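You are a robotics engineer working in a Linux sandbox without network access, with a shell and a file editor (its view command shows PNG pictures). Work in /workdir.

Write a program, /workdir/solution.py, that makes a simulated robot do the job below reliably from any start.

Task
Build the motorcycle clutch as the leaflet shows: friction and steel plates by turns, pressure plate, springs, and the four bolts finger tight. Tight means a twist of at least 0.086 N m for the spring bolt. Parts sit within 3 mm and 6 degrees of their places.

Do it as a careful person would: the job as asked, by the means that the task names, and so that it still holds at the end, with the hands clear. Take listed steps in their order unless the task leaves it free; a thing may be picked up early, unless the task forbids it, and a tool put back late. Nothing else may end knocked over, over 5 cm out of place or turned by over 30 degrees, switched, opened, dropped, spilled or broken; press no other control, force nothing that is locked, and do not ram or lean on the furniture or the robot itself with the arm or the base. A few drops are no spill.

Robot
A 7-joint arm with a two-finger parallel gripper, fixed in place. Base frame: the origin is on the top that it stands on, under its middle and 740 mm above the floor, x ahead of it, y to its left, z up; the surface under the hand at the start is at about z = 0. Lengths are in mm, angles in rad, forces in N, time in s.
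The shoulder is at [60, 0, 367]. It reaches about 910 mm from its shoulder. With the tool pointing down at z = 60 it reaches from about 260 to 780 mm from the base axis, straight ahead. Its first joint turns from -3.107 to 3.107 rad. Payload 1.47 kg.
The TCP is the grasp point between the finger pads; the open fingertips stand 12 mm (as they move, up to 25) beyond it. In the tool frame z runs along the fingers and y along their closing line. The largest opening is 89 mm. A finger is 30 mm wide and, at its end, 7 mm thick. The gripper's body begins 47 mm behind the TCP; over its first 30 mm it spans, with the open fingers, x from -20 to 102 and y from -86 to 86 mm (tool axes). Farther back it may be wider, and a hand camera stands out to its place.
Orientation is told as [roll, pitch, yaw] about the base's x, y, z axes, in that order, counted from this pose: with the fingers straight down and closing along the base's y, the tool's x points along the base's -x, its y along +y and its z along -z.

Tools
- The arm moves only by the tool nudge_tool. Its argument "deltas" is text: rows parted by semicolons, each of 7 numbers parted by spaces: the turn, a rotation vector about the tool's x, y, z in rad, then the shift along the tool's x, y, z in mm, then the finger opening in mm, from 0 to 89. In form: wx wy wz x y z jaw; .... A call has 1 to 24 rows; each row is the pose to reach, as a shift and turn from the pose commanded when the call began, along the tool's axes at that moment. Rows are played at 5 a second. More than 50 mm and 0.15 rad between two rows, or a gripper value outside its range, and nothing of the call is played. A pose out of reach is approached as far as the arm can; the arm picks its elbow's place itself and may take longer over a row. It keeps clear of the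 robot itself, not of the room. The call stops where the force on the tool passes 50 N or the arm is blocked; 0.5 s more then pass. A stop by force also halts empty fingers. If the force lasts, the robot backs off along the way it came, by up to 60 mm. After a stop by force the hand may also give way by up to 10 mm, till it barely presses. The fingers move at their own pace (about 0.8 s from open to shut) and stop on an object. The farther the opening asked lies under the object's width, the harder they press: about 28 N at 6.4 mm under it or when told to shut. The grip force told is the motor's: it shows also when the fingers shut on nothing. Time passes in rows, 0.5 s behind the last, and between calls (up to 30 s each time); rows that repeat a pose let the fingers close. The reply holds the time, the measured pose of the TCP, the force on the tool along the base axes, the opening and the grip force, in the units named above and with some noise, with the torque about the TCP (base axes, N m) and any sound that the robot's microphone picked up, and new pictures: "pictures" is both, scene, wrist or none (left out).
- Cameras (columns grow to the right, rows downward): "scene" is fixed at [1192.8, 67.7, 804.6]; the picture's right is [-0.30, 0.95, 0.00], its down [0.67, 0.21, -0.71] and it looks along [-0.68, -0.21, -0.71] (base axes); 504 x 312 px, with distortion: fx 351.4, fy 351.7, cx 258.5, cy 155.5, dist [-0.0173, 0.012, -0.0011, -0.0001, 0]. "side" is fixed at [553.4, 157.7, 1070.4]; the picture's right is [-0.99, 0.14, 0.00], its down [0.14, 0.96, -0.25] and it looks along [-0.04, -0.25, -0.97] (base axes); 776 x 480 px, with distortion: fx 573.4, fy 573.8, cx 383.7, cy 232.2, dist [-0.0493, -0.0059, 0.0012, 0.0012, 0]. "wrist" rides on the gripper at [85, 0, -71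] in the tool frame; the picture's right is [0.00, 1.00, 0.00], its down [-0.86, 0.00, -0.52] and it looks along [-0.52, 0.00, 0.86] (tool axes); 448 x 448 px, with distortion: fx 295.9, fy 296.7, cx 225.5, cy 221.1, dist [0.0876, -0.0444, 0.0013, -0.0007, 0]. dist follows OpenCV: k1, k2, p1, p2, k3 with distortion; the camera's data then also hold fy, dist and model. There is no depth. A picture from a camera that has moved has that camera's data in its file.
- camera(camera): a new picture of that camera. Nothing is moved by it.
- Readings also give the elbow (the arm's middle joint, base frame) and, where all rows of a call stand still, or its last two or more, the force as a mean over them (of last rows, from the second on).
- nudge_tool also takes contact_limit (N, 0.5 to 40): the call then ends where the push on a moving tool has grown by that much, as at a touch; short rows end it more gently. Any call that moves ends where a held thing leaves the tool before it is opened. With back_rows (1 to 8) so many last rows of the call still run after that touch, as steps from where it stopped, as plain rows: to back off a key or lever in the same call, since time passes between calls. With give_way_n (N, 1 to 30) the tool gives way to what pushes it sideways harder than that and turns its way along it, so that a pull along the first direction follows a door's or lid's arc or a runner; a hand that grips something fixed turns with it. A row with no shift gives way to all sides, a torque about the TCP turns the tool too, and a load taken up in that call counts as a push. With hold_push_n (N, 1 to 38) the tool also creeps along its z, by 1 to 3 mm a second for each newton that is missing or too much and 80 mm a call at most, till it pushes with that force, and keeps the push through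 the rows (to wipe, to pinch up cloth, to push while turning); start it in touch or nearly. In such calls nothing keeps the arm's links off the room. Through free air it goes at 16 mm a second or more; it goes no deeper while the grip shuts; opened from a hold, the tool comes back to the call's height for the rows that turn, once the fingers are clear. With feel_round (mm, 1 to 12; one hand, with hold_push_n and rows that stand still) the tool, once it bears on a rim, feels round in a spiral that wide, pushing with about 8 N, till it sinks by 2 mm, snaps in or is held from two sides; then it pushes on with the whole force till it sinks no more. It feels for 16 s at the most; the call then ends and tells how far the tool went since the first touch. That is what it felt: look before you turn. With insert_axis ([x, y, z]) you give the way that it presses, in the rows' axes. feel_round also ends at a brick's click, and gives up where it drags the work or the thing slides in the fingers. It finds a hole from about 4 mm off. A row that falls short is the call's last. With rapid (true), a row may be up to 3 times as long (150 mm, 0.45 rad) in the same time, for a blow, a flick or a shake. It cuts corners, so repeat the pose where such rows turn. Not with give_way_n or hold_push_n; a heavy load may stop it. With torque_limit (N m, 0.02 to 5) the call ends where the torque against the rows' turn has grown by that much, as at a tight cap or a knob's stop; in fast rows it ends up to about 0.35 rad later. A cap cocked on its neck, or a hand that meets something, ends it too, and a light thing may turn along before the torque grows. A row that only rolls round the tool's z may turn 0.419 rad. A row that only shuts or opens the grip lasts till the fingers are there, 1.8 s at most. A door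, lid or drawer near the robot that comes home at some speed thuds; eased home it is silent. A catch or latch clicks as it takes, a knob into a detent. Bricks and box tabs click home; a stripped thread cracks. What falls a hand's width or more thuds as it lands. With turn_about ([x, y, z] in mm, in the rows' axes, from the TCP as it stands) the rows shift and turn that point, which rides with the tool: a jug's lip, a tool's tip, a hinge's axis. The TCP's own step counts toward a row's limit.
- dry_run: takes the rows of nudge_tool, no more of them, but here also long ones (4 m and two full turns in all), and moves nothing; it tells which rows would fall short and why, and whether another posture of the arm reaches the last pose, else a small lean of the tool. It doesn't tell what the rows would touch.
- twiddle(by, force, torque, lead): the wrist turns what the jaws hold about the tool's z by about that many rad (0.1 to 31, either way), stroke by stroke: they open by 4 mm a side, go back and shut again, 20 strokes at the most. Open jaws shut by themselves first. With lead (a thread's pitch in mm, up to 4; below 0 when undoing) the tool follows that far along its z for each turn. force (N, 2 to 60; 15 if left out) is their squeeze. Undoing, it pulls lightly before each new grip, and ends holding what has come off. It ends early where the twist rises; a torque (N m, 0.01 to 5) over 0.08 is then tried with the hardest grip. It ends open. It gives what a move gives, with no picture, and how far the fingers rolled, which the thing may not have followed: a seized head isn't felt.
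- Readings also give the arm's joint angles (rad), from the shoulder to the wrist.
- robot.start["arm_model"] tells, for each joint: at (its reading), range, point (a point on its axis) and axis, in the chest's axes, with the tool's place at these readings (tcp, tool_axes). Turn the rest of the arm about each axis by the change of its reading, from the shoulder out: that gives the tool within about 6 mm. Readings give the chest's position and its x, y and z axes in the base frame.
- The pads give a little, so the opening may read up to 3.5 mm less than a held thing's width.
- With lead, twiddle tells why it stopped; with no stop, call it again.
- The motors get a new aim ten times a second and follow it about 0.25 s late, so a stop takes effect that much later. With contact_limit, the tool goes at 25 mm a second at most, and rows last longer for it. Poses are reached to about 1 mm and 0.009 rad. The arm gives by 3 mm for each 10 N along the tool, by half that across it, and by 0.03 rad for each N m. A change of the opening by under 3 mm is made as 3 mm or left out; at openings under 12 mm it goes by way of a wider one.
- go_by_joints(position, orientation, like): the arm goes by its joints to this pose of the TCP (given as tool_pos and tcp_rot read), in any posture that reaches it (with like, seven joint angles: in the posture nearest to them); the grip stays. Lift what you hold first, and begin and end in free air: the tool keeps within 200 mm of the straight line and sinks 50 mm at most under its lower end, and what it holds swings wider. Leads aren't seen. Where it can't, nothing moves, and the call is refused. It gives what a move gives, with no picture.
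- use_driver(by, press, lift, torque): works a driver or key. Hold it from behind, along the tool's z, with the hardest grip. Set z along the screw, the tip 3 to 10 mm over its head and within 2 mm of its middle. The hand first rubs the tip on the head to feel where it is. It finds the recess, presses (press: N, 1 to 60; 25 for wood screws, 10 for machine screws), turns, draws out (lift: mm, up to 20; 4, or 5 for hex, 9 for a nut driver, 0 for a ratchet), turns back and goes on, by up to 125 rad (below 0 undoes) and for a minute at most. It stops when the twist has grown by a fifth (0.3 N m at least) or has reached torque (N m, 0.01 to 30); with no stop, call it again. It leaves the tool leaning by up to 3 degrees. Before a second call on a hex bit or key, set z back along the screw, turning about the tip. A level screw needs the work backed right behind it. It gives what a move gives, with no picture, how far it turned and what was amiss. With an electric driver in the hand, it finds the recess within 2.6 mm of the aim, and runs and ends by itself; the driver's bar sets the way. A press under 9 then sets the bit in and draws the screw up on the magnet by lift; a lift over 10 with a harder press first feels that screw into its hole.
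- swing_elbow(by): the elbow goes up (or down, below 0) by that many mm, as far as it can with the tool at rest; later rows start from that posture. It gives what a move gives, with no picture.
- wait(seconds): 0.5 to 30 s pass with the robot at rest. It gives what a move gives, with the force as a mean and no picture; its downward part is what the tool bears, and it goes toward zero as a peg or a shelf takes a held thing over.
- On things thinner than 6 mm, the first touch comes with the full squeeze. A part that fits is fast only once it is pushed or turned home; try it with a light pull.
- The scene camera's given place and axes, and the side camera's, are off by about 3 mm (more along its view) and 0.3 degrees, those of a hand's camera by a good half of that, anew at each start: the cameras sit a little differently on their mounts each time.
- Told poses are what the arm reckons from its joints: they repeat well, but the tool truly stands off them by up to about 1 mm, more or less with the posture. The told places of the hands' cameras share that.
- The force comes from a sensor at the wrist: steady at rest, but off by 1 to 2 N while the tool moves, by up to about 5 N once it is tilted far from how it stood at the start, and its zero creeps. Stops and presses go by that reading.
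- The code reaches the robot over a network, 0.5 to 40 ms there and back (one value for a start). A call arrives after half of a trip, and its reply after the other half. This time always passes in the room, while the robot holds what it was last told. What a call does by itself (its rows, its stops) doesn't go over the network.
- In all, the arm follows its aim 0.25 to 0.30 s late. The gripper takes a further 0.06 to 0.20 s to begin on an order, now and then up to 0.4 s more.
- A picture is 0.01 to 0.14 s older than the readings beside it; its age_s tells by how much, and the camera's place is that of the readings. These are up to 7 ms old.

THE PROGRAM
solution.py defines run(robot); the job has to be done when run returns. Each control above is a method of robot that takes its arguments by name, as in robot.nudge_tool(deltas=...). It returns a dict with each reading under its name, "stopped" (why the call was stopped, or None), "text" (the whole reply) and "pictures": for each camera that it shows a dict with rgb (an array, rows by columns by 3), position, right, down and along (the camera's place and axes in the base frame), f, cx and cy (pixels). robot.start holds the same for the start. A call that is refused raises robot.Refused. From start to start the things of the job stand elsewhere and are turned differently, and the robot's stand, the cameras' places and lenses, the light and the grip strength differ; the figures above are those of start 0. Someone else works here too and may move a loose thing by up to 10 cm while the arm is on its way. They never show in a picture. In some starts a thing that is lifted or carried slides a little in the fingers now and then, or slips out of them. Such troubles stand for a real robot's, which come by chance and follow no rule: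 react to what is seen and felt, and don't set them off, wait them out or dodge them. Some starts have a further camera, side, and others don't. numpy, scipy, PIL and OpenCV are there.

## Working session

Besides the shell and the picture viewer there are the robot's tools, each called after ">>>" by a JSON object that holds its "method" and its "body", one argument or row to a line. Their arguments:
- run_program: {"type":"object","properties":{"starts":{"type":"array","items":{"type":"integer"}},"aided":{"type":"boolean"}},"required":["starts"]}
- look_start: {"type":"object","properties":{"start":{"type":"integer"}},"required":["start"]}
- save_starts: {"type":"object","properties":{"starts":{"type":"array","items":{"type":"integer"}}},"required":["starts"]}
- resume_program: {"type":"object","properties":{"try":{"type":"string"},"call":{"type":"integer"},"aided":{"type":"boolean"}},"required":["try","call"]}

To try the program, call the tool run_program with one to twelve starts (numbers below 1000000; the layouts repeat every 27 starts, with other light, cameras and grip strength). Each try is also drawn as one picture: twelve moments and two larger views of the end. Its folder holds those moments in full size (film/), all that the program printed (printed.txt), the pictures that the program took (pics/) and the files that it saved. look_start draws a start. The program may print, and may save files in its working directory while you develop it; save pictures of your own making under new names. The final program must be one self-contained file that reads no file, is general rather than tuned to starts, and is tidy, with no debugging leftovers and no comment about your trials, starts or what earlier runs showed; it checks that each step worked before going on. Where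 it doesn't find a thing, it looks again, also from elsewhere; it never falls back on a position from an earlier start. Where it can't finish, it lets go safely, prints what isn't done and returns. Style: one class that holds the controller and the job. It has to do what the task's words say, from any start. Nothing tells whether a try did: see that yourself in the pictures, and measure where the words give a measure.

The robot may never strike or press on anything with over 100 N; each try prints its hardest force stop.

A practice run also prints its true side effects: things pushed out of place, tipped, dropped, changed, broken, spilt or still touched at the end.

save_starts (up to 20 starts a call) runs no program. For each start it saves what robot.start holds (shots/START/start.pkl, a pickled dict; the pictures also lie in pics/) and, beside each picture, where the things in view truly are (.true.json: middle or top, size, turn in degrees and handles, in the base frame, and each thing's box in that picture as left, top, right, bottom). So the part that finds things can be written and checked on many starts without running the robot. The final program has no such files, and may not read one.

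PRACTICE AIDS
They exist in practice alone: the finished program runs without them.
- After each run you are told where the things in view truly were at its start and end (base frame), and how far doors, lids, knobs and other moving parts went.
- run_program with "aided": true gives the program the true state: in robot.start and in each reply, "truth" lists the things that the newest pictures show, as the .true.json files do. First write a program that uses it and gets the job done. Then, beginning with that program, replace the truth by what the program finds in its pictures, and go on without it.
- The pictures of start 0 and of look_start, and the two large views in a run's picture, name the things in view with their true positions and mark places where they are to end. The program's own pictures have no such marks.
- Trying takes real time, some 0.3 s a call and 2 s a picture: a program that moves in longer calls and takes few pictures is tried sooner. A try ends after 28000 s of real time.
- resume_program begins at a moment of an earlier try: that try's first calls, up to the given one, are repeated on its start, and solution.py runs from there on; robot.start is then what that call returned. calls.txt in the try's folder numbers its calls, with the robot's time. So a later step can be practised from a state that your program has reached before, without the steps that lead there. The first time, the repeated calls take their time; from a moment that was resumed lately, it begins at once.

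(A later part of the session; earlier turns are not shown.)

```bash
cd /workdir; ls; ls dev; wc -l src/*.py; cat src/a_geometry.py
```

```text
__pycache__
dev
pics
runs
shots
solution.py
src
start0
v
base.py
cal.pkl
cal3.npy
cam.py
ctx
e1.py
e2.py
e3.py
e4.py
e5.py
e6.py
e7.py
e8.py
ed.py
fitb.py
hook.py
hook_resume.py
hook_stress.py
lg
lib.py
mk
mont.py
ovg.py
pk.py
plan_all.py
resume.txt
sl
slides.py
src_028
t1.py
t10.py
t11.py
t12.py
t13.py
t14.py
t15.py
t16.py
t17.py
t18.py
t19.py
t2.py
t20.py
t21.py
t22.py
t23.py
t24.py
t25.py
t3.py
t4.py
t5.py
t6.py
t7.py
t8.py
t9.py
tail.py
vis0.py
  286 src/a_geometry.py
  226 src/b_vision.py
  148 src/c_detect.py
   86 src/d_plan.py
  721 src/e_job.py
 1467 total
"""Builds a motorcycle clutch: plates by turns, pressure plate, springs and bolts.

Lengths are in mm and angles in rad. A pose is a 4 x 4 matrix. A thing has a kind and a
pose; its kind gives the edges by which it is seen and the solids that the hand avoids.
"""
from functools import lru_cache, partial
from itertools import product
from types import SimpleNamespace as Record

import cv2
import numpy as np
from numpy import pi
from numpy.linalg import inv, norm
from scipy import fft
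from scipy.spatial.transform import Rotation

X, Y, Z = np.eye(3)


# ---------------------------------------------------------------- geometry

def frame(shift=(0, 0, 0), turn=(0, 0, 0)):
    pose = np.eye(4)
    pose[:3, :3] = cv2.Rodrigues(np.array(turn, float))[0]
    pose[:3, 3] = shift
    return pose


def spin(turn):
    return frame(turn=turn)


def carry(pose, points):
    return np.asarray(points, float) @ pose[:3, :3].T + pose[:3, 3]


def offset(start, end):
    """Shift and turn from one pose to another, along the axes of the first."""
    step = inv(start) @ end
    return np.r_[step[:3, 3], Rotation.from_matrix(step[:3, :3]).as_rotvec()]


def moved(pose, step):
    return pose @ frame(step[:3], step[3:])


def tilt(pose):
    """Angle between a pose's z and the vertical, whichever end is up."""
    return np.arccos(min(1.0, abs(pose[2, 2])))


def place_of(part):
    return part.pose[:3, 3]


def leaning(lean, way):
    """A pose whose z leans by an angle towards a heading."""
    return spin(Z * way) @ spin(Y * lean)


def heading(vector):
    return np.arctan2(vector[1], vector[0])


def tube(inner, outer, low, high, x=0, y=0):
    return [x, y, 0, 0, inner or -1e3, outer, low, high]


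def box(x0, x1, y0, y1, low, high):
    return [(x0 + x1) / 2, (y0 + y1) / 2, abs(x1 - x0) / 2, abs(y1 - y0) / 2, -1e3, 0, low, high]


def distance(points, thing):
    """Signed distance of each point from a thing's solids."""
    local = carry(inv(thing.pose), points)[..., None, :]
    x, y, half_x, half_y, inner, outer, low, high = thing.kind.solids.T

    def join(a, b):
        return np.hypot(np.maximum(a, 0), np.maximum(b, 0)) + np.minimum(np.maximum(a, b), 0)

    radius = join(abs(local[..., 0] - x) - half_x, abs(local[..., 1] - y) - half_y)
    return join(np.maximum(radius - outer, inner - radius),
                np.maximum(local[..., 2] - high, low - local[..., 2])).min(-1)


# An edge is a row of points, each with its direction and a flag: seen only as an outline.

def arc(radius, z, count, span=(0, 2 * pi), x=0, outline=0):
    a = span[0] + (span[1] - span[0]) * (np.arange(count) + 0.5) / count
    return np.c_[x + radius * np.cos(a), radius * np.sin(a), 0 * a + z,
                 -np.sin(a), np.cos(a), 0 * a, 0 * a + outline]


def line(start, end, count, outline=0):
    way = np.subtract(end, start)
    points = start + (np.arange(count)[:, None] + 0.5) / count * way
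    return np.c_[points, np.tile([*way / norm(way), outline], (count, 1))]


def around(count, *edges, first=0):
    edges = np.vstack(edges)
    turns = [spin(Z * (first + 2 * pi * k / count)) for k in range(count)]
    return np.vstack([np.c_[carry(t, edges[:, :3]), carry(t, edges[:, 3:6]), edges[:, 6]]
                      for t in turns])


def both_sides(start, end, count):
    edge = line(start, end, count)
    return np.vstack([edge, edge * [1, -1, 1, 1, -1, 1, 1]])


def kind(name, solids, *edges, order=1, layer='colour'):
    """A kind of thing; order is the number of turns about its z in which it looks the same."""
    solids = np.array(solids, float)
    reach = solids[:, 2:4] + solids[:, 5:6]
    low, high = np.c_[solids[:, :2] - reach, solids[:, 6]].min(0), np.c_[solids[:, :2] + reach, solids[:, 7]].max(0)
    return Record(name=name, solids=solids, middle=(low + high) / 2, half=(high - low) / 2,
                  edges=np.vstack(edges) if edges else None, order=order, layer=layer)


def thing(of_kind, pose):
    return Record(kind=of_kind, pose=pose, quality=0.0)


def gaps(points, things):
    """Each point's distance from the nearest of the things; exact up to 20 mm."""
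    least = np.full(points.shape[:-1], 20.0)
    for other in things:
        near = (abs(carry(inv(other.pose), points) - other.kind.middle) < other.kind.half + 20).all(-1)
        if near.any():
            least[near] = np.minimum(least[near], distance(points[near], other))
    return least


# ---------------------------------------------------------------- the parts

BOARD, POST_TOP = 6, 97
POSTS = [27 * np.array([np.cos(a), np.sin(a), 0]) for a in pi / 4 + pi / 2 * np.arange(4)]

BASKET = kind(
    'basket',
    [box(-70, 70, -70, 70, 0, 8), tube(0, 75, 0, 38), tube(57.5, 63.6, 0, 73.7), tube(0, 41, 0, 70)]
    + [tube(0, 5.2, 0, POST_TOP, *post[:2]) for post in POSTS],
    around(8, arc(63.6, 73.7, 6, (0.19, 0.6)), arc(60, 73.7, 6, (0.19, 0.6)),
           both_sides([60, 10.1, 73.7], [62, 10.1, 73.7], 1)),
    around(4, arc(3, POST_TOP + 0.2, 10, x=27), first=pi / 4),
    around(6, line([9.1, -4.2, 71.3], [9.1, 4.2, 71.3], 4)), order=2)
FRICTION = kind(
    'friction plate', [tube(44.4, 56.3, -1.5, 1.5)],
    around(24, *(arc(radius, 1.5, 2, (0.05, 0.21)) for radius in (44.6, 56)),
           both_sides([49, 0.9, 1.5], [52, 0.9, 1.5], 1)),
    around(8, line([62.7, -5, 1.2], [62.7, 5, 1.2], 3),
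           both_sides([57.5, 6, 1.2], [62, 6, 1.2], 3)), order=8)
STEEL = kind(
    'steel plate', [tube(42.5, 56.3, -1, 1)],
    arc(56.3, 1, 64),
    around(8, arc(42.5, 1, 6, (0.14, 0.645)), line([39.2, -2.7, 1], [39.2, 2.7, 1], 3),
           both_sides([39.7, 3.5, 1], [41.7, 3.5, 1], 2)), order=8)
PRESSURE = kind(
    'pressure plate', [tube(0, 55.95, -9.1, -2.1), tube(0, 52.95, -4, 0), tube(0, 9.8, 0, 14.1)],
    arc(53, 0, 40), arc(56, -2.1, 40), arc(56, -9.1, 40), arc(9.8, 14.1, 16), arc(5.8, 14.1, 16),
    around(4, arc(5.6, 0, 16, x=27), first=pi / 4), order=4)
SPRING = kind(
    'spring', [tube(0, 8.1, -10.5, 10.5)],
    around(36, line([8.1, 0, -9.5], [8.1, 0, 9.5], 6, outline=1)),
    arc(7.8, 10.4, 24, outline=1), arc(7.8, -10.4, 24, outline=1), layer='blue')
BOLT = kind(
    'bolt', [tube(0, 2.8, -10.6, 0), tube(0, 9.4, 0, 2), tube(0, 6, 2, 11)],
    around(6, line([6, -3, 11], [6, 3, 11], 3), line([6, 3.5, 3], [6, 3.5, 10], 3)),
    arc(9.4, 2, 24), arc(9.4, 0, 24, outline=1), arc(2.8, -10.6, 8, outline=1),
    around(12, line([2.8, 0, -10], [2.8, 0, -1], 4, outline=1)), order=6)
STAND = kind('stand', [box(-160, 140, -125, 205, 70, 100), tube(0, 75, 100, 430, x=60),
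                       tube(0, 45, 100, 900, -100, 170)])
GROUND = kind('bench and boards', [box(-900, 900, -900, 900, -40, 0), box(-100, 100, 122, 210, 0, BOARD),
                                   box(108, 417, -90, 210, 0, BOARD), box(-417, -108, -90, 210, 0, BOARD)])
RACKS = kind('rails, bar and pegs',
             [box(x - 60, x + 60, y - 3, y + 3, 0, 16) for x in (-340, -185, 185, 340) for y in (-50, 10, 110, 170)]
             + [box(-100, 100, 175, 210, 0, 14)] + [tube(0, 3.5, 0, 16, x, 144) for x in (-75, -25, 25, 75)])
LEAFLET = kind('room of the leaflet', [box(-330, 330, -450, -108 - z / 4, z, z + 40) for z in range(0, 280, 40)])
RINGS, SMALL = (FRICTION, STEEL), (SPRING, BOLT)
PLATES = (FRICTION, STEEL, PRESSURE)


# ---------------------------------------------------------------- the hand

CAMERA = np.array([85, 0, -71])
GAZE = np.array([-0.519, 0, 0.855])


def fingertip(opening):
    """How far the fingertips stand beyond the TCP."""
    return np.interp(opening, [0, 12, 30, 50, 70, 89], [24.3, 25.1, 25, 22.8, 18.8, 12.2])


def finger_boxes(opening):
    tip, gap = fingertip(opening), opening / 2
    return [(-half, half, side * (gap + inner), side * (gap + outer), tip - back, tip - front)
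            for half, inner, outer, back, front in
            [(15, 0, 7, 13, 0), (15, 0, 12.5, 38, 13), (15, 2, 24, 58, 38), (7, 12, 44, 90, 48)]
            for side in (1, -1)]


@lru_cache(None)
def hand_points(opening):
    """Points on the surface of the fingers, the gripper's body, its camera and the wrist."""
    body = [(-24, 32, -54, 54, -150, -45), (30, 85, -6, 6, -128, -88),
            (76, 112, -15, 15, -100, -64), (-39, 39, -39, 39, -290, -120)]
    points = []
    for limits, pitch in zip(finger_boxes(opening) + body, [4, 4, 7, 7, 11, 11, 15, 15, 15, 20, 12, 30]):
        axes = [np.linspace(a, b, int(abs(b - a) / pitch) + 2) for a, b in np.reshape(limits, (3, 2))]
        points += [p for p in product(*axes) if any(v in (a[0], a[-1]) for v, a in zip(p, axes))]
    return np.array(points)


def outline(opening, held=None):
    """The hand's points, with those of the part that it holds."""
    points = hand_points(round(opening))
    return np.vstack([points, carry(held.pose, held.kind.edges[::3, :3])]) if held else points


def grasp_pose(point, closing, up, lean, shift, depth, opening):
    """The hand with a point between its pads: depth from their tips and shift from their middle."""
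    pose = frame(point)
    pose[:3, :3] = np.c_[np.cross(up, closing), closing, -up]
    return pose @ spin(lean) @ frame([-shift, 0, depth - fingertip(opening)])


def view_pose(target, range_, yaw, lean):
    """The hand with its camera aimed at a target; at a lean of 0.55 it looks straight down."""
    pose = spin(Z * yaw) @ spin(Y * (lean + pi))
    return frame(target - carry(pose, CAMERA + GAZE * range_)) @ pose


# ---------------------------------------------------------------- the arm

def make_arm(start):
    model, chest = start['arm_model'], np.array(start['chest position'], float)
    left, _, right = np.linalg.svd(np.transpose(model['tool_axes']))
    tool = frame(model['tcp'] + chest)
    tool[:3, :3] = left @ right
    axes = np.array(model['axis'])
    return Record(at=np.array(model['at']), points=model['point'] + chest, tool=tool,
                  axes=axes / norm(axes, axis=1, keepdims=True), limits=np.transpose(model['range']))


def arm_pose(arm, angles):
    """The hand's pose, and each joint's place and axis."""
    pose, points, axes = np.eye(4), [], []
    for point, axis, change in zip(arm.points, arm.axes, angles - arm.at):
        points.append(carry(pose, point))
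        axes.append(pose[:3, :3] @ axis)
        step = spin(axis * change)
        step[:3, 3] = point - step[:3, :3] @ point
        pose = pose @ step
    return pose @ arm.tool, np.array(points), np.array(axes)


def arm_angles(arm, goal):
    """Joint angles for a pose, elbow up and as near to a plane as can be; None if out of reach."""
    wrist = goal[:3, 3] - goal[:3, 2] * 247 - arm.points[0]
    if norm(wrist) > 725:
        return None
    rest = np.array([heading(wrist), 0.3, 0, 2, 0, 0.8, heading(wrist) - heading(goal[:3, 1]) - pi / 2])
    low, high = arm.limits + [[0.08], [-0.08]]
    low[3], low[6], high[6] = 0.55, -np.inf, np.inf
    angles = rest
    for pull in (3e-3, 1e-6):
        pulls = pull * np.array([0.5, 0, 1, 0, 0.5, 0, 0])
        for _ in range(25):
            pose, points, axes = arm_pose(arm, angles)
            error = np.r_[(goal - pose)[:3, 3] / 300, cv2.Rodrigues(goal[:3, :3] @ pose[:3, :3].T)[0].ravel()]
            slopes = np.c_[np.cross(axes, pose[:3, 3] - points) / 300, axes]
            stiff = 1e-3 + 10 * ((angles <= low) | (angles >= high))
            step = np.linalg.solve(slopes @ slopes.T + np.diag(pulls + stiff), slopes @ error + pulls * (rest - angles))
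            angles = np.clip(angles + step * min(1, 0.4 / abs(step).max()), low, high)
            if abs(step).max() < 3e-3:
                break
    angles[6] = (angles[6] + pi) % (2 * pi) - pi
    return angles if norm(error) < 3e-3 and all(abs(angles[[2, 4, 6]]) < [1, 2, 2.95]) else None


def arm_strain(angles):
    """A cost for postures that are twisted or near a joint's limit."""
    excess = [abs(angles[2]) - 0.2, abs(angles[4]) / 2 - 0.4, abs(angles[6]) - 2.4,
              0.9 - angles[3], 3 * (angles[3] - 2.9)]
    return 8 * np.maximum(excess, 0).sum()
```

```bash
cd /workdir; cat src/d_plan.py
```

```text
# ---------------------------------------------------------------- ways to hold a part

def both_ways(*values):
    return [0, *values, *np.negative(values)]


def grasp(part, cost, point, closing, up, lean, shift, depths, width):
    """One way to take a part; depths are the least and the best depth of the point in the pads."""
    return Record(cost=cost, least=depths[0], depth=depths[1], width=width, opening=width + 6,
                  pose=grasp_pose(carry(part.pose, point), closing, up, lean, shift, depths[1], width))


def ring_grasps(ring):
    """Pinches of the rim, across a tab or a tooth."""
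    radius, width = (52.2, 21) if ring.kind is FRICTION else (47.7, 17)
    up = ring.pose[:3, 2] * np.sign(ring.pose[2, 2])
    leans = list(product(np.arange(-7, 8) / 20, both_ways(0.06, 0.12)))
    if tilt(ring.pose) > 0.15:
        leans += product(both_ways(0.15, 0.3, 0.45), both_ways(0.3, 0.45, 0.6, 0.75, 0.9))
    for k, side, (roll, pitch) in product(range(8), (1, -1), leans):
        way = carry(spin(Z * k * pi / 4), X)
        rise = width / 2 * abs(roll) + 10 * abs(pitch)
        yield grasp(ring, 30 * abs(roll) + 40 * abs(pitch), radius * way, side * ring.pose[:3, :3] @ way, up,
                    [roll, pitch, 0], 0, (rise + 0.5, rise + 4), width)


def boss_grasps(plate):
    """Grips of the pressure plate's boss."""
    for k, pitch in product(range(16), both_ways(0.15, 0.3, 0.45, 0.6, 0.7)):
        shift = -12 * pitch
        height = 1.5 + (15 - abs(shift)) * np.sin(abs(pitch))
        yield grasp(plate, 10 * abs(pitch), height * Z, plate.pose[:3, :3] @ carry(spin(Z * k * pi / 8), Y),
                    plate.pose[:3, 2], Y * pitch, shift, (-1, 0), 22)


def standing_grasps(part):
    """Grips of a spring's upper coils or a bolt's head."""
    axis = part.pose[:3, 2] * np.sign(part.pose[2, 2])
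    top = 11 * Z * np.sign(part.pose[2, 2])
    pitches = both_ways(0.15, 0.3, 0.45) if part.kind is SPRING else both_ways(0.2)
    for k, pitch, shift in product(range(24), pitches, both_ways(6, 11)):
        closing = part.pose[:3, :3] @ carry(spin(Z * k * pi / 12), X)
        cost = 15 * abs(pitch) + abs(shift) / 2
        if part.kind is SPRING:
            yield grasp(part, cost, top, closing, axis, Y * pitch, shift, (5, 10), 17)
        elif k % 2 == 0:
            yield grasp(part, cost + k % 4, top, closing, axis, Y * pitch, shift, (4, 7 - 6 * abs(pitch)), 14)


def lying_grasps(part):
    """Grips across a lying spring's coils, or across the flange of a bolt that lies or is upside down."""
    across = np.cross(part.pose[:3, 2], Z)
    closings = [across, -across] if norm(across) > 0.3 else [carry(spin(Z * k * pi / 4), X) for k in range(8)]
    point, width = (0 * Z, 17) if part.kind is SPRING else (Z, 19)
    for closing, roll, pitch, shift in product(closings, both_ways(0.2), np.arange(-8, 9) * 0.15, both_ways(5, 10)):
        yield grasp(part, 6 * abs(abs(pitch) - 0.75) + abs(shift) / 9 + 30 * abs(roll), point,
                    closing / norm(closing), Z, [roll, pitch, 0], shift, (1.5, 6), width)


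def end_grasps(spring):
    """Grips of a lying spring by its ends, good only for moving it."""
    for side, pitch, shift in product((1, -1), both_ways(0.2, 0.4), both_ways(4, 8)):
        yield grasp(spring, 8 + 10 * abs(pitch) + abs(shift) / 4, 0 * Z, side * spring.pose[:3, 2], Z,
                    Y * pitch, shift, (1.5, 6), 22)


def grasps(part):
    if part.kind in PLATES:
        return list(ring_grasps(part) if part.kind in RINGS else boss_grasps(part))
    if (abs(part.pose[2, 2]) if part.kind is SPRING else part.pose[2, 2]) > 0.75:
        return list(standing_grasps(part))
    return [*lying_grasps(part), *(end_grasps(part) if part.kind is SPRING else ())]


def cheapest(options, surcharge):
    """The option with the least cost and surcharge; dear ones are not even looked at."""
    best, least = None, np.inf
    for option in sorted(options, key=lambda option: option.cost):
        if option.cost + 1 > least:
            break
        total = option.cost + surcharge(option, least - option.cost)
        if total < least:
            best, least, option.total = option, total, total
    return best
```

```bash
cd /workdir; sed -n 1,380p src/e_job.py
```

```text
# ---------------------------------------------------------------- the robot and its job

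CRUISE = 135
CROSSWISE = [POSTS[k] for k in (0, 2, 1, 3)]
STEPS = [Record(kind=of_kind, seat=frame(spot)) for of_kind, spot in
         [(RINGS[k % 2], Z * (51 + 2.3 * k)) for k in range(7)] + [(PRESSURE, Z * 75.5)]
         + [(SPRING, post + 86.5 * Z) for post in CROSSWISE] + [(BOLT, post + POST_TOP * Z) for post in CROSSWISE]]
THREAD, TIGHT = 6, 0.086
# For each part: its height over the posts where it would meet them, how much lower it is surely on
# them, the heights at which it may be let go, and how far over its seat it may seem when it is in it.
HEIGHTS = {'friction plate': Record(entry=1.5, release=(74, 92), doubt=3.5),
           'steel plate': Record(entry=1, release=(74, 92), doubt=3.5),
           'pressure plate': Record(entry=4, caught=2, release=(88, 98.6), doubt=3),
           'spring': Record(entry=10.5, caught=5, release=(89, 103), doubt=6),
           'bolt': Record(entry=10.6, caught=2, release=(103.5, 104), doubt=2.5)}
HOPS = [0 * Z] + [carry(spin(Z * k * 2.4), X) * 0.62 * np.sqrt(k + 1) for k in range(1, 15)]


class Setback(Exception):
    """A step did not work out."""


def without(things, *left_out):
    return [one for one in things if not any(one is other for other in left_out)]


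def same_place(part, other):
    """Whether two sightings are too near each other to be of two parts."""
    alike = (part.kind in SMALL) == (other.kind in SMALL)
    return alike and norm((part.pose - other.pose)[:2, 3]) < (12 if part.kind in SMALL else 25)


def urgency(part):
    """Parts that are clearly seen come first, and before them those that lie askew or on others."""
    return part.quality + tilt(part.pose) / 4 + max(0, part.pose[2, 3] - 22) / 20


class ClutchBuilder:
    def __init__(self, robot):
        self.robot, self.arm = robot, make_arm(robot.start)
        self.mount, self.white = np.zeros(6), np.ones(3)
        self.stand = thing(STAND, frame())
        self.fixed, self.loose, self.fitted, self.phantoms = [self.stand], [], [], []
        self.basket = self.bench = self.held = self.grip = self.pending = self.trail = None
        self.opening, self.failed, self.todo = 89, [], list(STEPS)
        self.ready, self.setbacks, self.balks = False, 0, 0
        self.note(robot.start)

    # ------------------------------------------------------------ moving

    def note(self, reply):
        self.hand = frame(reply['tool_pos'])
        self.hand[:3, :3] = Rotation.from_euler('xyz', reply['tcp_rot']).as_matrix() * [-1, 1, -1]
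        self.angles, self.width = np.array(reply['joint angles']), reply['gripper_width']

    def call(self, control, **arguments):
        reply = getattr(self.robot, control)(**arguments)
        self.note(reply)
        if self.held and self.width < 5:
            name, self.trail, self.held = self.held.kind.name, (self.hand @ self.held.pose)[:3, 3], None
            if not self.over_basket(self.trail):
                self.pending = None
            raise Setback(f'the {name} slipped out of the fingers')
        return reply

    def nudge(self, steps, **options):
        rows = ('%.4f %.4f %.4f %.3f %.3f %.3f %.1f' % (*step[3:], *step[:3], self.opening) for step in steps)
        return self.call('nudge_tool', deltas='; '.join(rows), **options)

    def glide(self, goal, pace=30, **options):
        """Goes straight to a pose at so many mm a row; tells why it stopped short, if it did."""
        step = offset(self.hand, goal)
        rows = min(24, int(max(norm(step[:3]) / pace, norm(step[3:]) / 0.12)) + 1)
        return self.nudge([step * (k + 1) / rows for k in range(rows)], **options)['stopped']

    def move(self, goal, pace=30, **options):
        stopped = self.glide(goal, pace, **options)
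        if stopped or norm(offset(self.hand, goal)[:3]) > 5:
            raise Setback(f'a move fell short: {stopped}')

    def settle(self, goal, **options):
        """Takes up the joints' play till the fingertips are right at a pose."""
        for share in (1, 0.6, 0.5, 0.5, 0.5, 0.5):
            error = offset(self.hand @ frame(25 * Z), goal @ frame(25 * Z))
            if norm(error[:2]) < 0.45 and abs(error[2]) < 0.8 and norm(error[3:]) < 0.015:
                return
            if self.glide(moved(self.hand, share * offset(self.hand, goal)), **options):
                return

    def roll(self, angle):
        """Turns the hand about its own axis."""
        rows = int(abs(angle) / 0.4) + 1
        return self.nudge([np.r_[0, 0, 0, 0, 0, angle * (k + 1) / rows] for k in range(rows)])

    def set_opening(self, opening):
        if opening != self.opening:
            self.opening = opening
            self.nudge([np.zeros(6)] * 4)

    def things(self):
        return self.fixed + self.fitted + self.loose

    def over_basket(self, spot, margin=0):
        return norm((spot - place_of(self.basket))[:2]) < 64 + margin

    def screens(self):
        """What may hide a loose part."""
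        return [self.stand, self.basket] + self.fitted if self.basket else []

    def clearance(self, pose, opening, things, held=None):
        """The hand's least distance from things and the bench, with more asked of its upper parts."""
        points = outline(opening, held)
        margins, points = np.clip(-points[:, 2] / 12, 0, 15), carry(pose, points)
        bench = np.where(margins > 0, points[:, 2] - BOARD, 30)
        return (np.minimum(gaps(points, things), bench) - margins).min()

    def arm_is_clear(self, angles):
        joints = arm_pose(self.arm, angles)[1]
        points = np.vstack([np.linspace(joints[2], joints[4], 7), joints[6]])
        grown = points[:, None] + 60 * np.vstack([np.eye(3), -np.eye(3)])
        return gaps(grown, self.fixed).min() > 0 and grown[..., 2].min() > 30

    def posture(self, pose):
        angles = arm_angles(self.arm, pose)
        return angles if angles is not None and self.arm_is_clear(angles) else None

    def way_up(self, pose, opening, things, held=None):
        """A pose above everything on the bench with a free straight way from this one, or None.

        What could roll off the bench is lifted away from its edge.
        """
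        rise = CRUISE - carry(pose, outline(opening, held))[:, 2].min()
        if rise <= 0:
            return pose
        outward = (pose[:3, 3] - self.arm.points[0]) * [1, 1, 0]
        outward /= norm(outward)
        back = -pose[:3, 2] / max(-pose[2, 2], 0.6)
        ways = [Z, back * [1, 1, 0] + Z, Z + 0.8 * outward, Z - 0.6 * outward]
        if held and held.kind in SMALL and carry(inv(self.bench.pose), pose[:3, 3])[1] > 190:
            ways.insert(0, Z - 0.8 * self.bench.pose[:3, 1])
        enough = min(0.5, self.clearance(pose, opening, things, held) - 0.5)
        for way in ways:
            steps = [frame(way * rise * share) @ pose for share in (0.1, 0.25, 0.45, 0.7, 1)]
            if (all(self.clearance(step, opening, things, held) > enough for step in steps)
                    and self.posture(steps[-1]) is not None):
                return steps[-1]
        return None

    def swing(self, goal):
        """Goes by the joints between two poses in free air, over a higher one if need be."""
        end, things = self.posture(goal), self.things() + [self.bench] * self.ready
        if end is None:
            raise Setback('a pose is out of reach')

        def room(angles):
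            pose = arm_pose(self.arm, angles)[0]
            return self.clearance(pose, self.width, things, self.held) if self.arm_is_clear(angles) else -20

        def surcharge(option, _):
            legs = zip([self.angles] + option.stops, option.stops)
            return 2 * max(0, enough - min(room(step) for a, b in legs for step in np.linspace(a, b, 12)[1:]))

        enough = min(15, room(self.angles), room(end))
        ways = [Record(cost=10 * lift, stops=[(self.angles + end) / 2 - lift * np.eye(7)[1], end])
                for lift in (0.15, 0.3, 0.5)]
        for angles in cheapest([Record(cost=0, stops=[end])] + ways, surcharge).stops:
            self.take_posture(angles)

    def take_posture(self, angles, splits=2):
        pose = arm_pose(self.arm, angles)[0]
        turn = Rotation.from_matrix(pose[:3, :3] * [-1, 1, -1]).as_euler('xyz')
        try:
            stopped = self.call('go_by_joints', position=pose[:3, 3].tolist(), orientation=turn.tolist(),
                                like=angles.tolist())['stopped']
        except self.robot.Refused:
            if not splits:
                raise
            self.take_posture((self.angles + angles) / 2, splits - 1)
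            self.take_posture(angles, splits - 1)
        else:
            if stopped:
                raise Setback(f'a move fell short: {stopped}')

    def rise(self):
        """Takes the hand up into free air."""
        pose = self.way_up(self.hand, self.width, self.things(), self.held)
        if pose is not self.hand:
            self.move(frame(Z * 100) @ self.hand if pose is None else pose)

    def travel(self, goal):
        """Goes up, over and down to a pose."""
        above = self.way_up(goal, self.width, self.things(), self.held)
        if above is None:
            raise Setback('there is no free way')
        self.rise()
        self.swing(above)
        if above is not goal:
            self.move(goal)

    def awkwardness(self, pose):
        """How far the hand is turned from its easiest way, with its camera on the far side."""
        azimuth = heading(pose[:3, 3] - self.arm.points[0])
        return abs((heading(pose[:3, 1]) - azimuth + 3 * pi / 2) % (2 * pi) - pi)

    # ------------------------------------------------------------ looking

    def look(self):
        reply = self.nudge([np.zeros(6)], pictures='wrist')
        return make_view(reply['pictures']['wrist'], self.hand, self.width, self.mount, self.white)

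    def look_at(self, target, range_, slant, unlike=(), yaws=np.arange(12) * pi / 6):
        """Takes a picture of a spot, slanted by about that much and from a side unlike earlier views."""
        things, options = self.things(), []
        for yaw, lean in product(yaws, (-0.15, 0.1, 0.3, 0.55, 0.7, 0.85, 1.0)):
            pose = view_pose(target, range_, yaw, lean)
            gaze = pose[:3, :3] @ GAZE
            cost = 10 * abs(abs(lean - 0.55) - slant) + norm(offset(self.hand, pose)[3:]) + 2 * abs(lean)
            cost += sum(30 * max(0, 0.75 - norm(gaze + towards(view, target))) for view in unlike)
            options.append(Record(pose=pose, cost=cost))

        def surcharge(option, _):
            eye = Record(pose=option.pose @ frame(CAMERA))
            blind = hidden(eye, target + 14 * np.array([X, -X, Y, -Y]), self.screens()).mean()
            angles = self.posture(option.pose) if self.clearance(option.pose, 89, things) > 4 else None
            if angles is None or self.way_up(option.pose, 89, things) is None:
                return np.inf
            return 25 * blind + arm_strain(angles)

        option = cheapest(options, surcharge)
        if option is None:
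            raise Setback('there is no place to look from')
        self.rise()
        self.set_opening(89)
        self.travel(option.pose)
        return self.look()

    def locate_basket(self):
        """Finds the basket from high above, and with it the boards and racks that surround it."""
        self.glide(frame(Z * max(0, 400 - self.hand[2, 3])) @ self.hand)
        self.call('swing_elbow', by=300)
        for reach, azimuth in product((520, 700), (0, -0.5, 0.5)):
            basket = find_basket(self.look_at(carry(spin(Z * azimuth), X * reach), 560, 0, yaws=[azimuth + pi]))
            if basket and basket.quality > 0.3:
                view = self.look_at(place_of(basket), 520, 0)
                basket = find_basket(view)
                if basket and basket.quality > 0.35:
                    break
        else:
            raise Setback('the basket is not to be seen')
        hub = np.median(sample(view.rgb, project(view, carry(basket.pose, arc(16, 70, 24)[:, :3]))), 0)
        self.white = self.white * hub / hub[1]
        view = self.look()
        self.basket, self.bench = basket, thing(GROUND, find_front(view, basket))
        self.fixed += [basket, thing(LEAFLET, self.bench.pose)]
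        return view

    def feel_height(self, azimuth):
        """Touches a post with the shut fingers, which ties what is seen to the fingertips."""
        self.set_opening(0)
        top = carry(self.basket.pose, POSTS[0] + POST_TOP * Z)
        pose = grasp_pose(top, carry(spin(Z * azimuth), -Y), Z, 0 * Z, 0, -8, 0)
        self.travel(pose)
        if not self.glide(frame(-14 * Z) @ pose, 1, contact_limit=1.5):
            raise Setback('the basket is not to be felt')
        self.basket.pose[2, 3] = self.hand[2, 3] - fingertip(0) - POST_TOP
        self.move(frame(35 * Z) @ pose)
        self.set_opening(89)

    def calibrate_camera(self, first):
        views, spot = [first], place_of(self.basket) + 60 * Z
        azimuth = heading(spot - self.arm.points[0])
        self.feel_height(azimuth)
        for turn, lean, range_ in ((0, 0.5, 260), (0, 0.05, 180), (1.4, 0.1, 195), (2.6, 0, 210),
                                   (-1.4, 0.1, 195), (-2.6, 0, 210)):
            pose = view_pose(spot, range_, azimuth + pi + turn, lean)
            if self.posture(pose) is not None and self.clearance(pose, 89, self.fixed) > 4:
                self.travel(pose)
                views.append(self.look())
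        basket, self.mount = calibrate(self.basket, views)
        if basket.quality < 0.45:
            raise Setback('the views of the basket do not agree')
        self.bench.pose = basket.pose @ spin(Z * offset(self.basket.pose, self.bench.pose)[5])
        self.basket.pose = basket.pose
        self.fixed.append(thing(RACKS, self.bench.pose))

    def survey(self):
        """Takes a first look at the plates on the boards and the small parts about their rack."""
        for spot in carry(self.bench.pose, [(-260, 60, 18), (260, 60, 18)]):
            views = [self.look_at(spot, 400, 0)]
            self.take_stock(find_plates(views, PLATES, spot[2], self.screens()), views, 0.27)
        for spot in carry(self.bench.pose, [(-110, 180, 14), (110, 180, 14)]):
            views = [self.look_at(spot, 300, 0)]
            self.take_stock(find_small(views, SMALL, spot, 260, self.screens()), views, 0.17)

    def take_stock(self, parts, views, least):
        """Adds those of some sighted parts that are really there to the loose ones; gives them."""
        fresh = []
        for part in sorted(parts, key=lambda part: -part.quality):
            if (part.quality > least and not any(same_place(part, other) for other in fresh)
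                    and self.can_rest(part, views) and is_borne_out(part, views, self.screens())):
                fresh.append(part)
        self.loose = [known for known in self.loose if not any(same_place(known, part) for part in fresh)] + fresh
        return fresh

    def can_rest(self, part, views):
        """Whether a part can be where it seems: on something, and not sunk into it."""
        along, out, _ = carry(inv(self.bench.pose), place_of(part))
        solid, points = [self.bench, *self.screens()], carry(part.pose, part.kind.edges[:, :3])
        rests = solid + [other for other in self.things() if other.kind is not LEAFLET and not same_place(part, other)]
        if abs(along) > 560 or not -260 < out < 290 or gaps(points, rests).min() > (4 if len(views) > 1 else 9):
            return False
        if part.kind in SMALL:
            return gaps(place_of(part)[None], solid)[0] > 3.5
        return np.mean(gaps(points, solid) < -3.5) < 0.1

    def lacks(self, of_kind):
        return sum(part.kind is of_kind for part in self.loose) < sum(step.kind is of_kind for step in self.todo)

    def search_for(self, of_kind):
        """Looks for a part that is unaccounted for: where it was last, and then ever farther from there."""
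        spots = list(carry(self.bench.pose, [0 * Z, *product((-330, -120, 120, 330), (-60, 60, 190), [0])]))
        if self.trail is not None:
            spots = sorted(spots + [self.trail] * 2, key=lambda spot: norm((spot - self.trail)[:2]))
        others, views = self.screens(), []
        for spot in spots:
            heights = [85, 14] if self.over_basket(spot) else [14, 85][:1 + self.over_basket(spot, 90)]
            spot, views = np.r_[spot[:2], heights[0]], views[-1:]
            for _ in range(2):
                views = views[-1:] + [self.look_at(spot, 270 if of_kind in SMALL else 350, 0.35, views)]
            if of_kind in SMALL:
                finders = [partial(find_small, views, [of_kind], np.r_[spot[:2], z], 190, others) for z in heights]
            else:
                finders = [partial(find_plates, views, PLATES, 14, others)]
                finders += [partial(find_askew, views, of_kind, max(z, 35), others) for z in heights]
            for finder in finders:
                parts = [part for part in finder() if part.kind is of_kind
                         and not any(same_place(part, other) for other in self.loose + self.phantoms)]
                self.take_stock(parts, views, 0.22 if of_kind in SMALL else 0.33)
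                if not self.lacks(of_kind):
                    return

    def inspect(self, part):
        """Looks closely at a known part, and at small ones round it; None if it is not there."""
        spot, small, others = place_of(part), part.kind in SMALL, self.screens()
        views = [self.look_at(spot, 190 if small else 260, 0.45 if small else 0.2)]
        if small or tilt(part.pose) > 0.06 or spot[2] > 25:
            views.append(self.look_at(spot, 190 if small else 260, 0.45, views))
        if small:
            parts = find_small(views, SMALL, spot, 60, others)
            parts.append(refine(search(part, views, [3, 3, 3, 0.1, 0.1, 0.1], others), views, LYING, others))
        else:
            parts = [refine(search(part, views, [8, 8, 6, 0.1, 0.1, 0.15], others), views, LYING, others)]
        self.loose, self.trail = without(self.loose, part), spot
        found = [other for other in self.take_stock(parts, views, 0.25 if small else 0.35)
                 if other.kind is part.kind and norm(place_of(other) - spot) < 25]
        if not found:
            self.phantoms.append(part)
        return best_of(found)

    def find(self, of_kind):
        """The next loose part of a kind, freshly seen."""
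        for _ in range(6):
            if self.lacks(of_kind):
                self.search_for(of_kind)
            known = [part for part in self.loose if part.kind is of_kind]
            if not known:
                break
            part = self.inspect(max(known, key=urgency))
            if part:
                return part
        self.phantoms = []
        raise Setback(f'no {of_kind.name} is to be seen')

    # ------------------------------------------------------------ planning

    def plan_release(self, held, width, budget=np.inf):
        """The step that a held part is to serve, and where the hand lets it go: as low as there is room."""
        of_kind, things = held.kind, self.fixed + self.fitted
```

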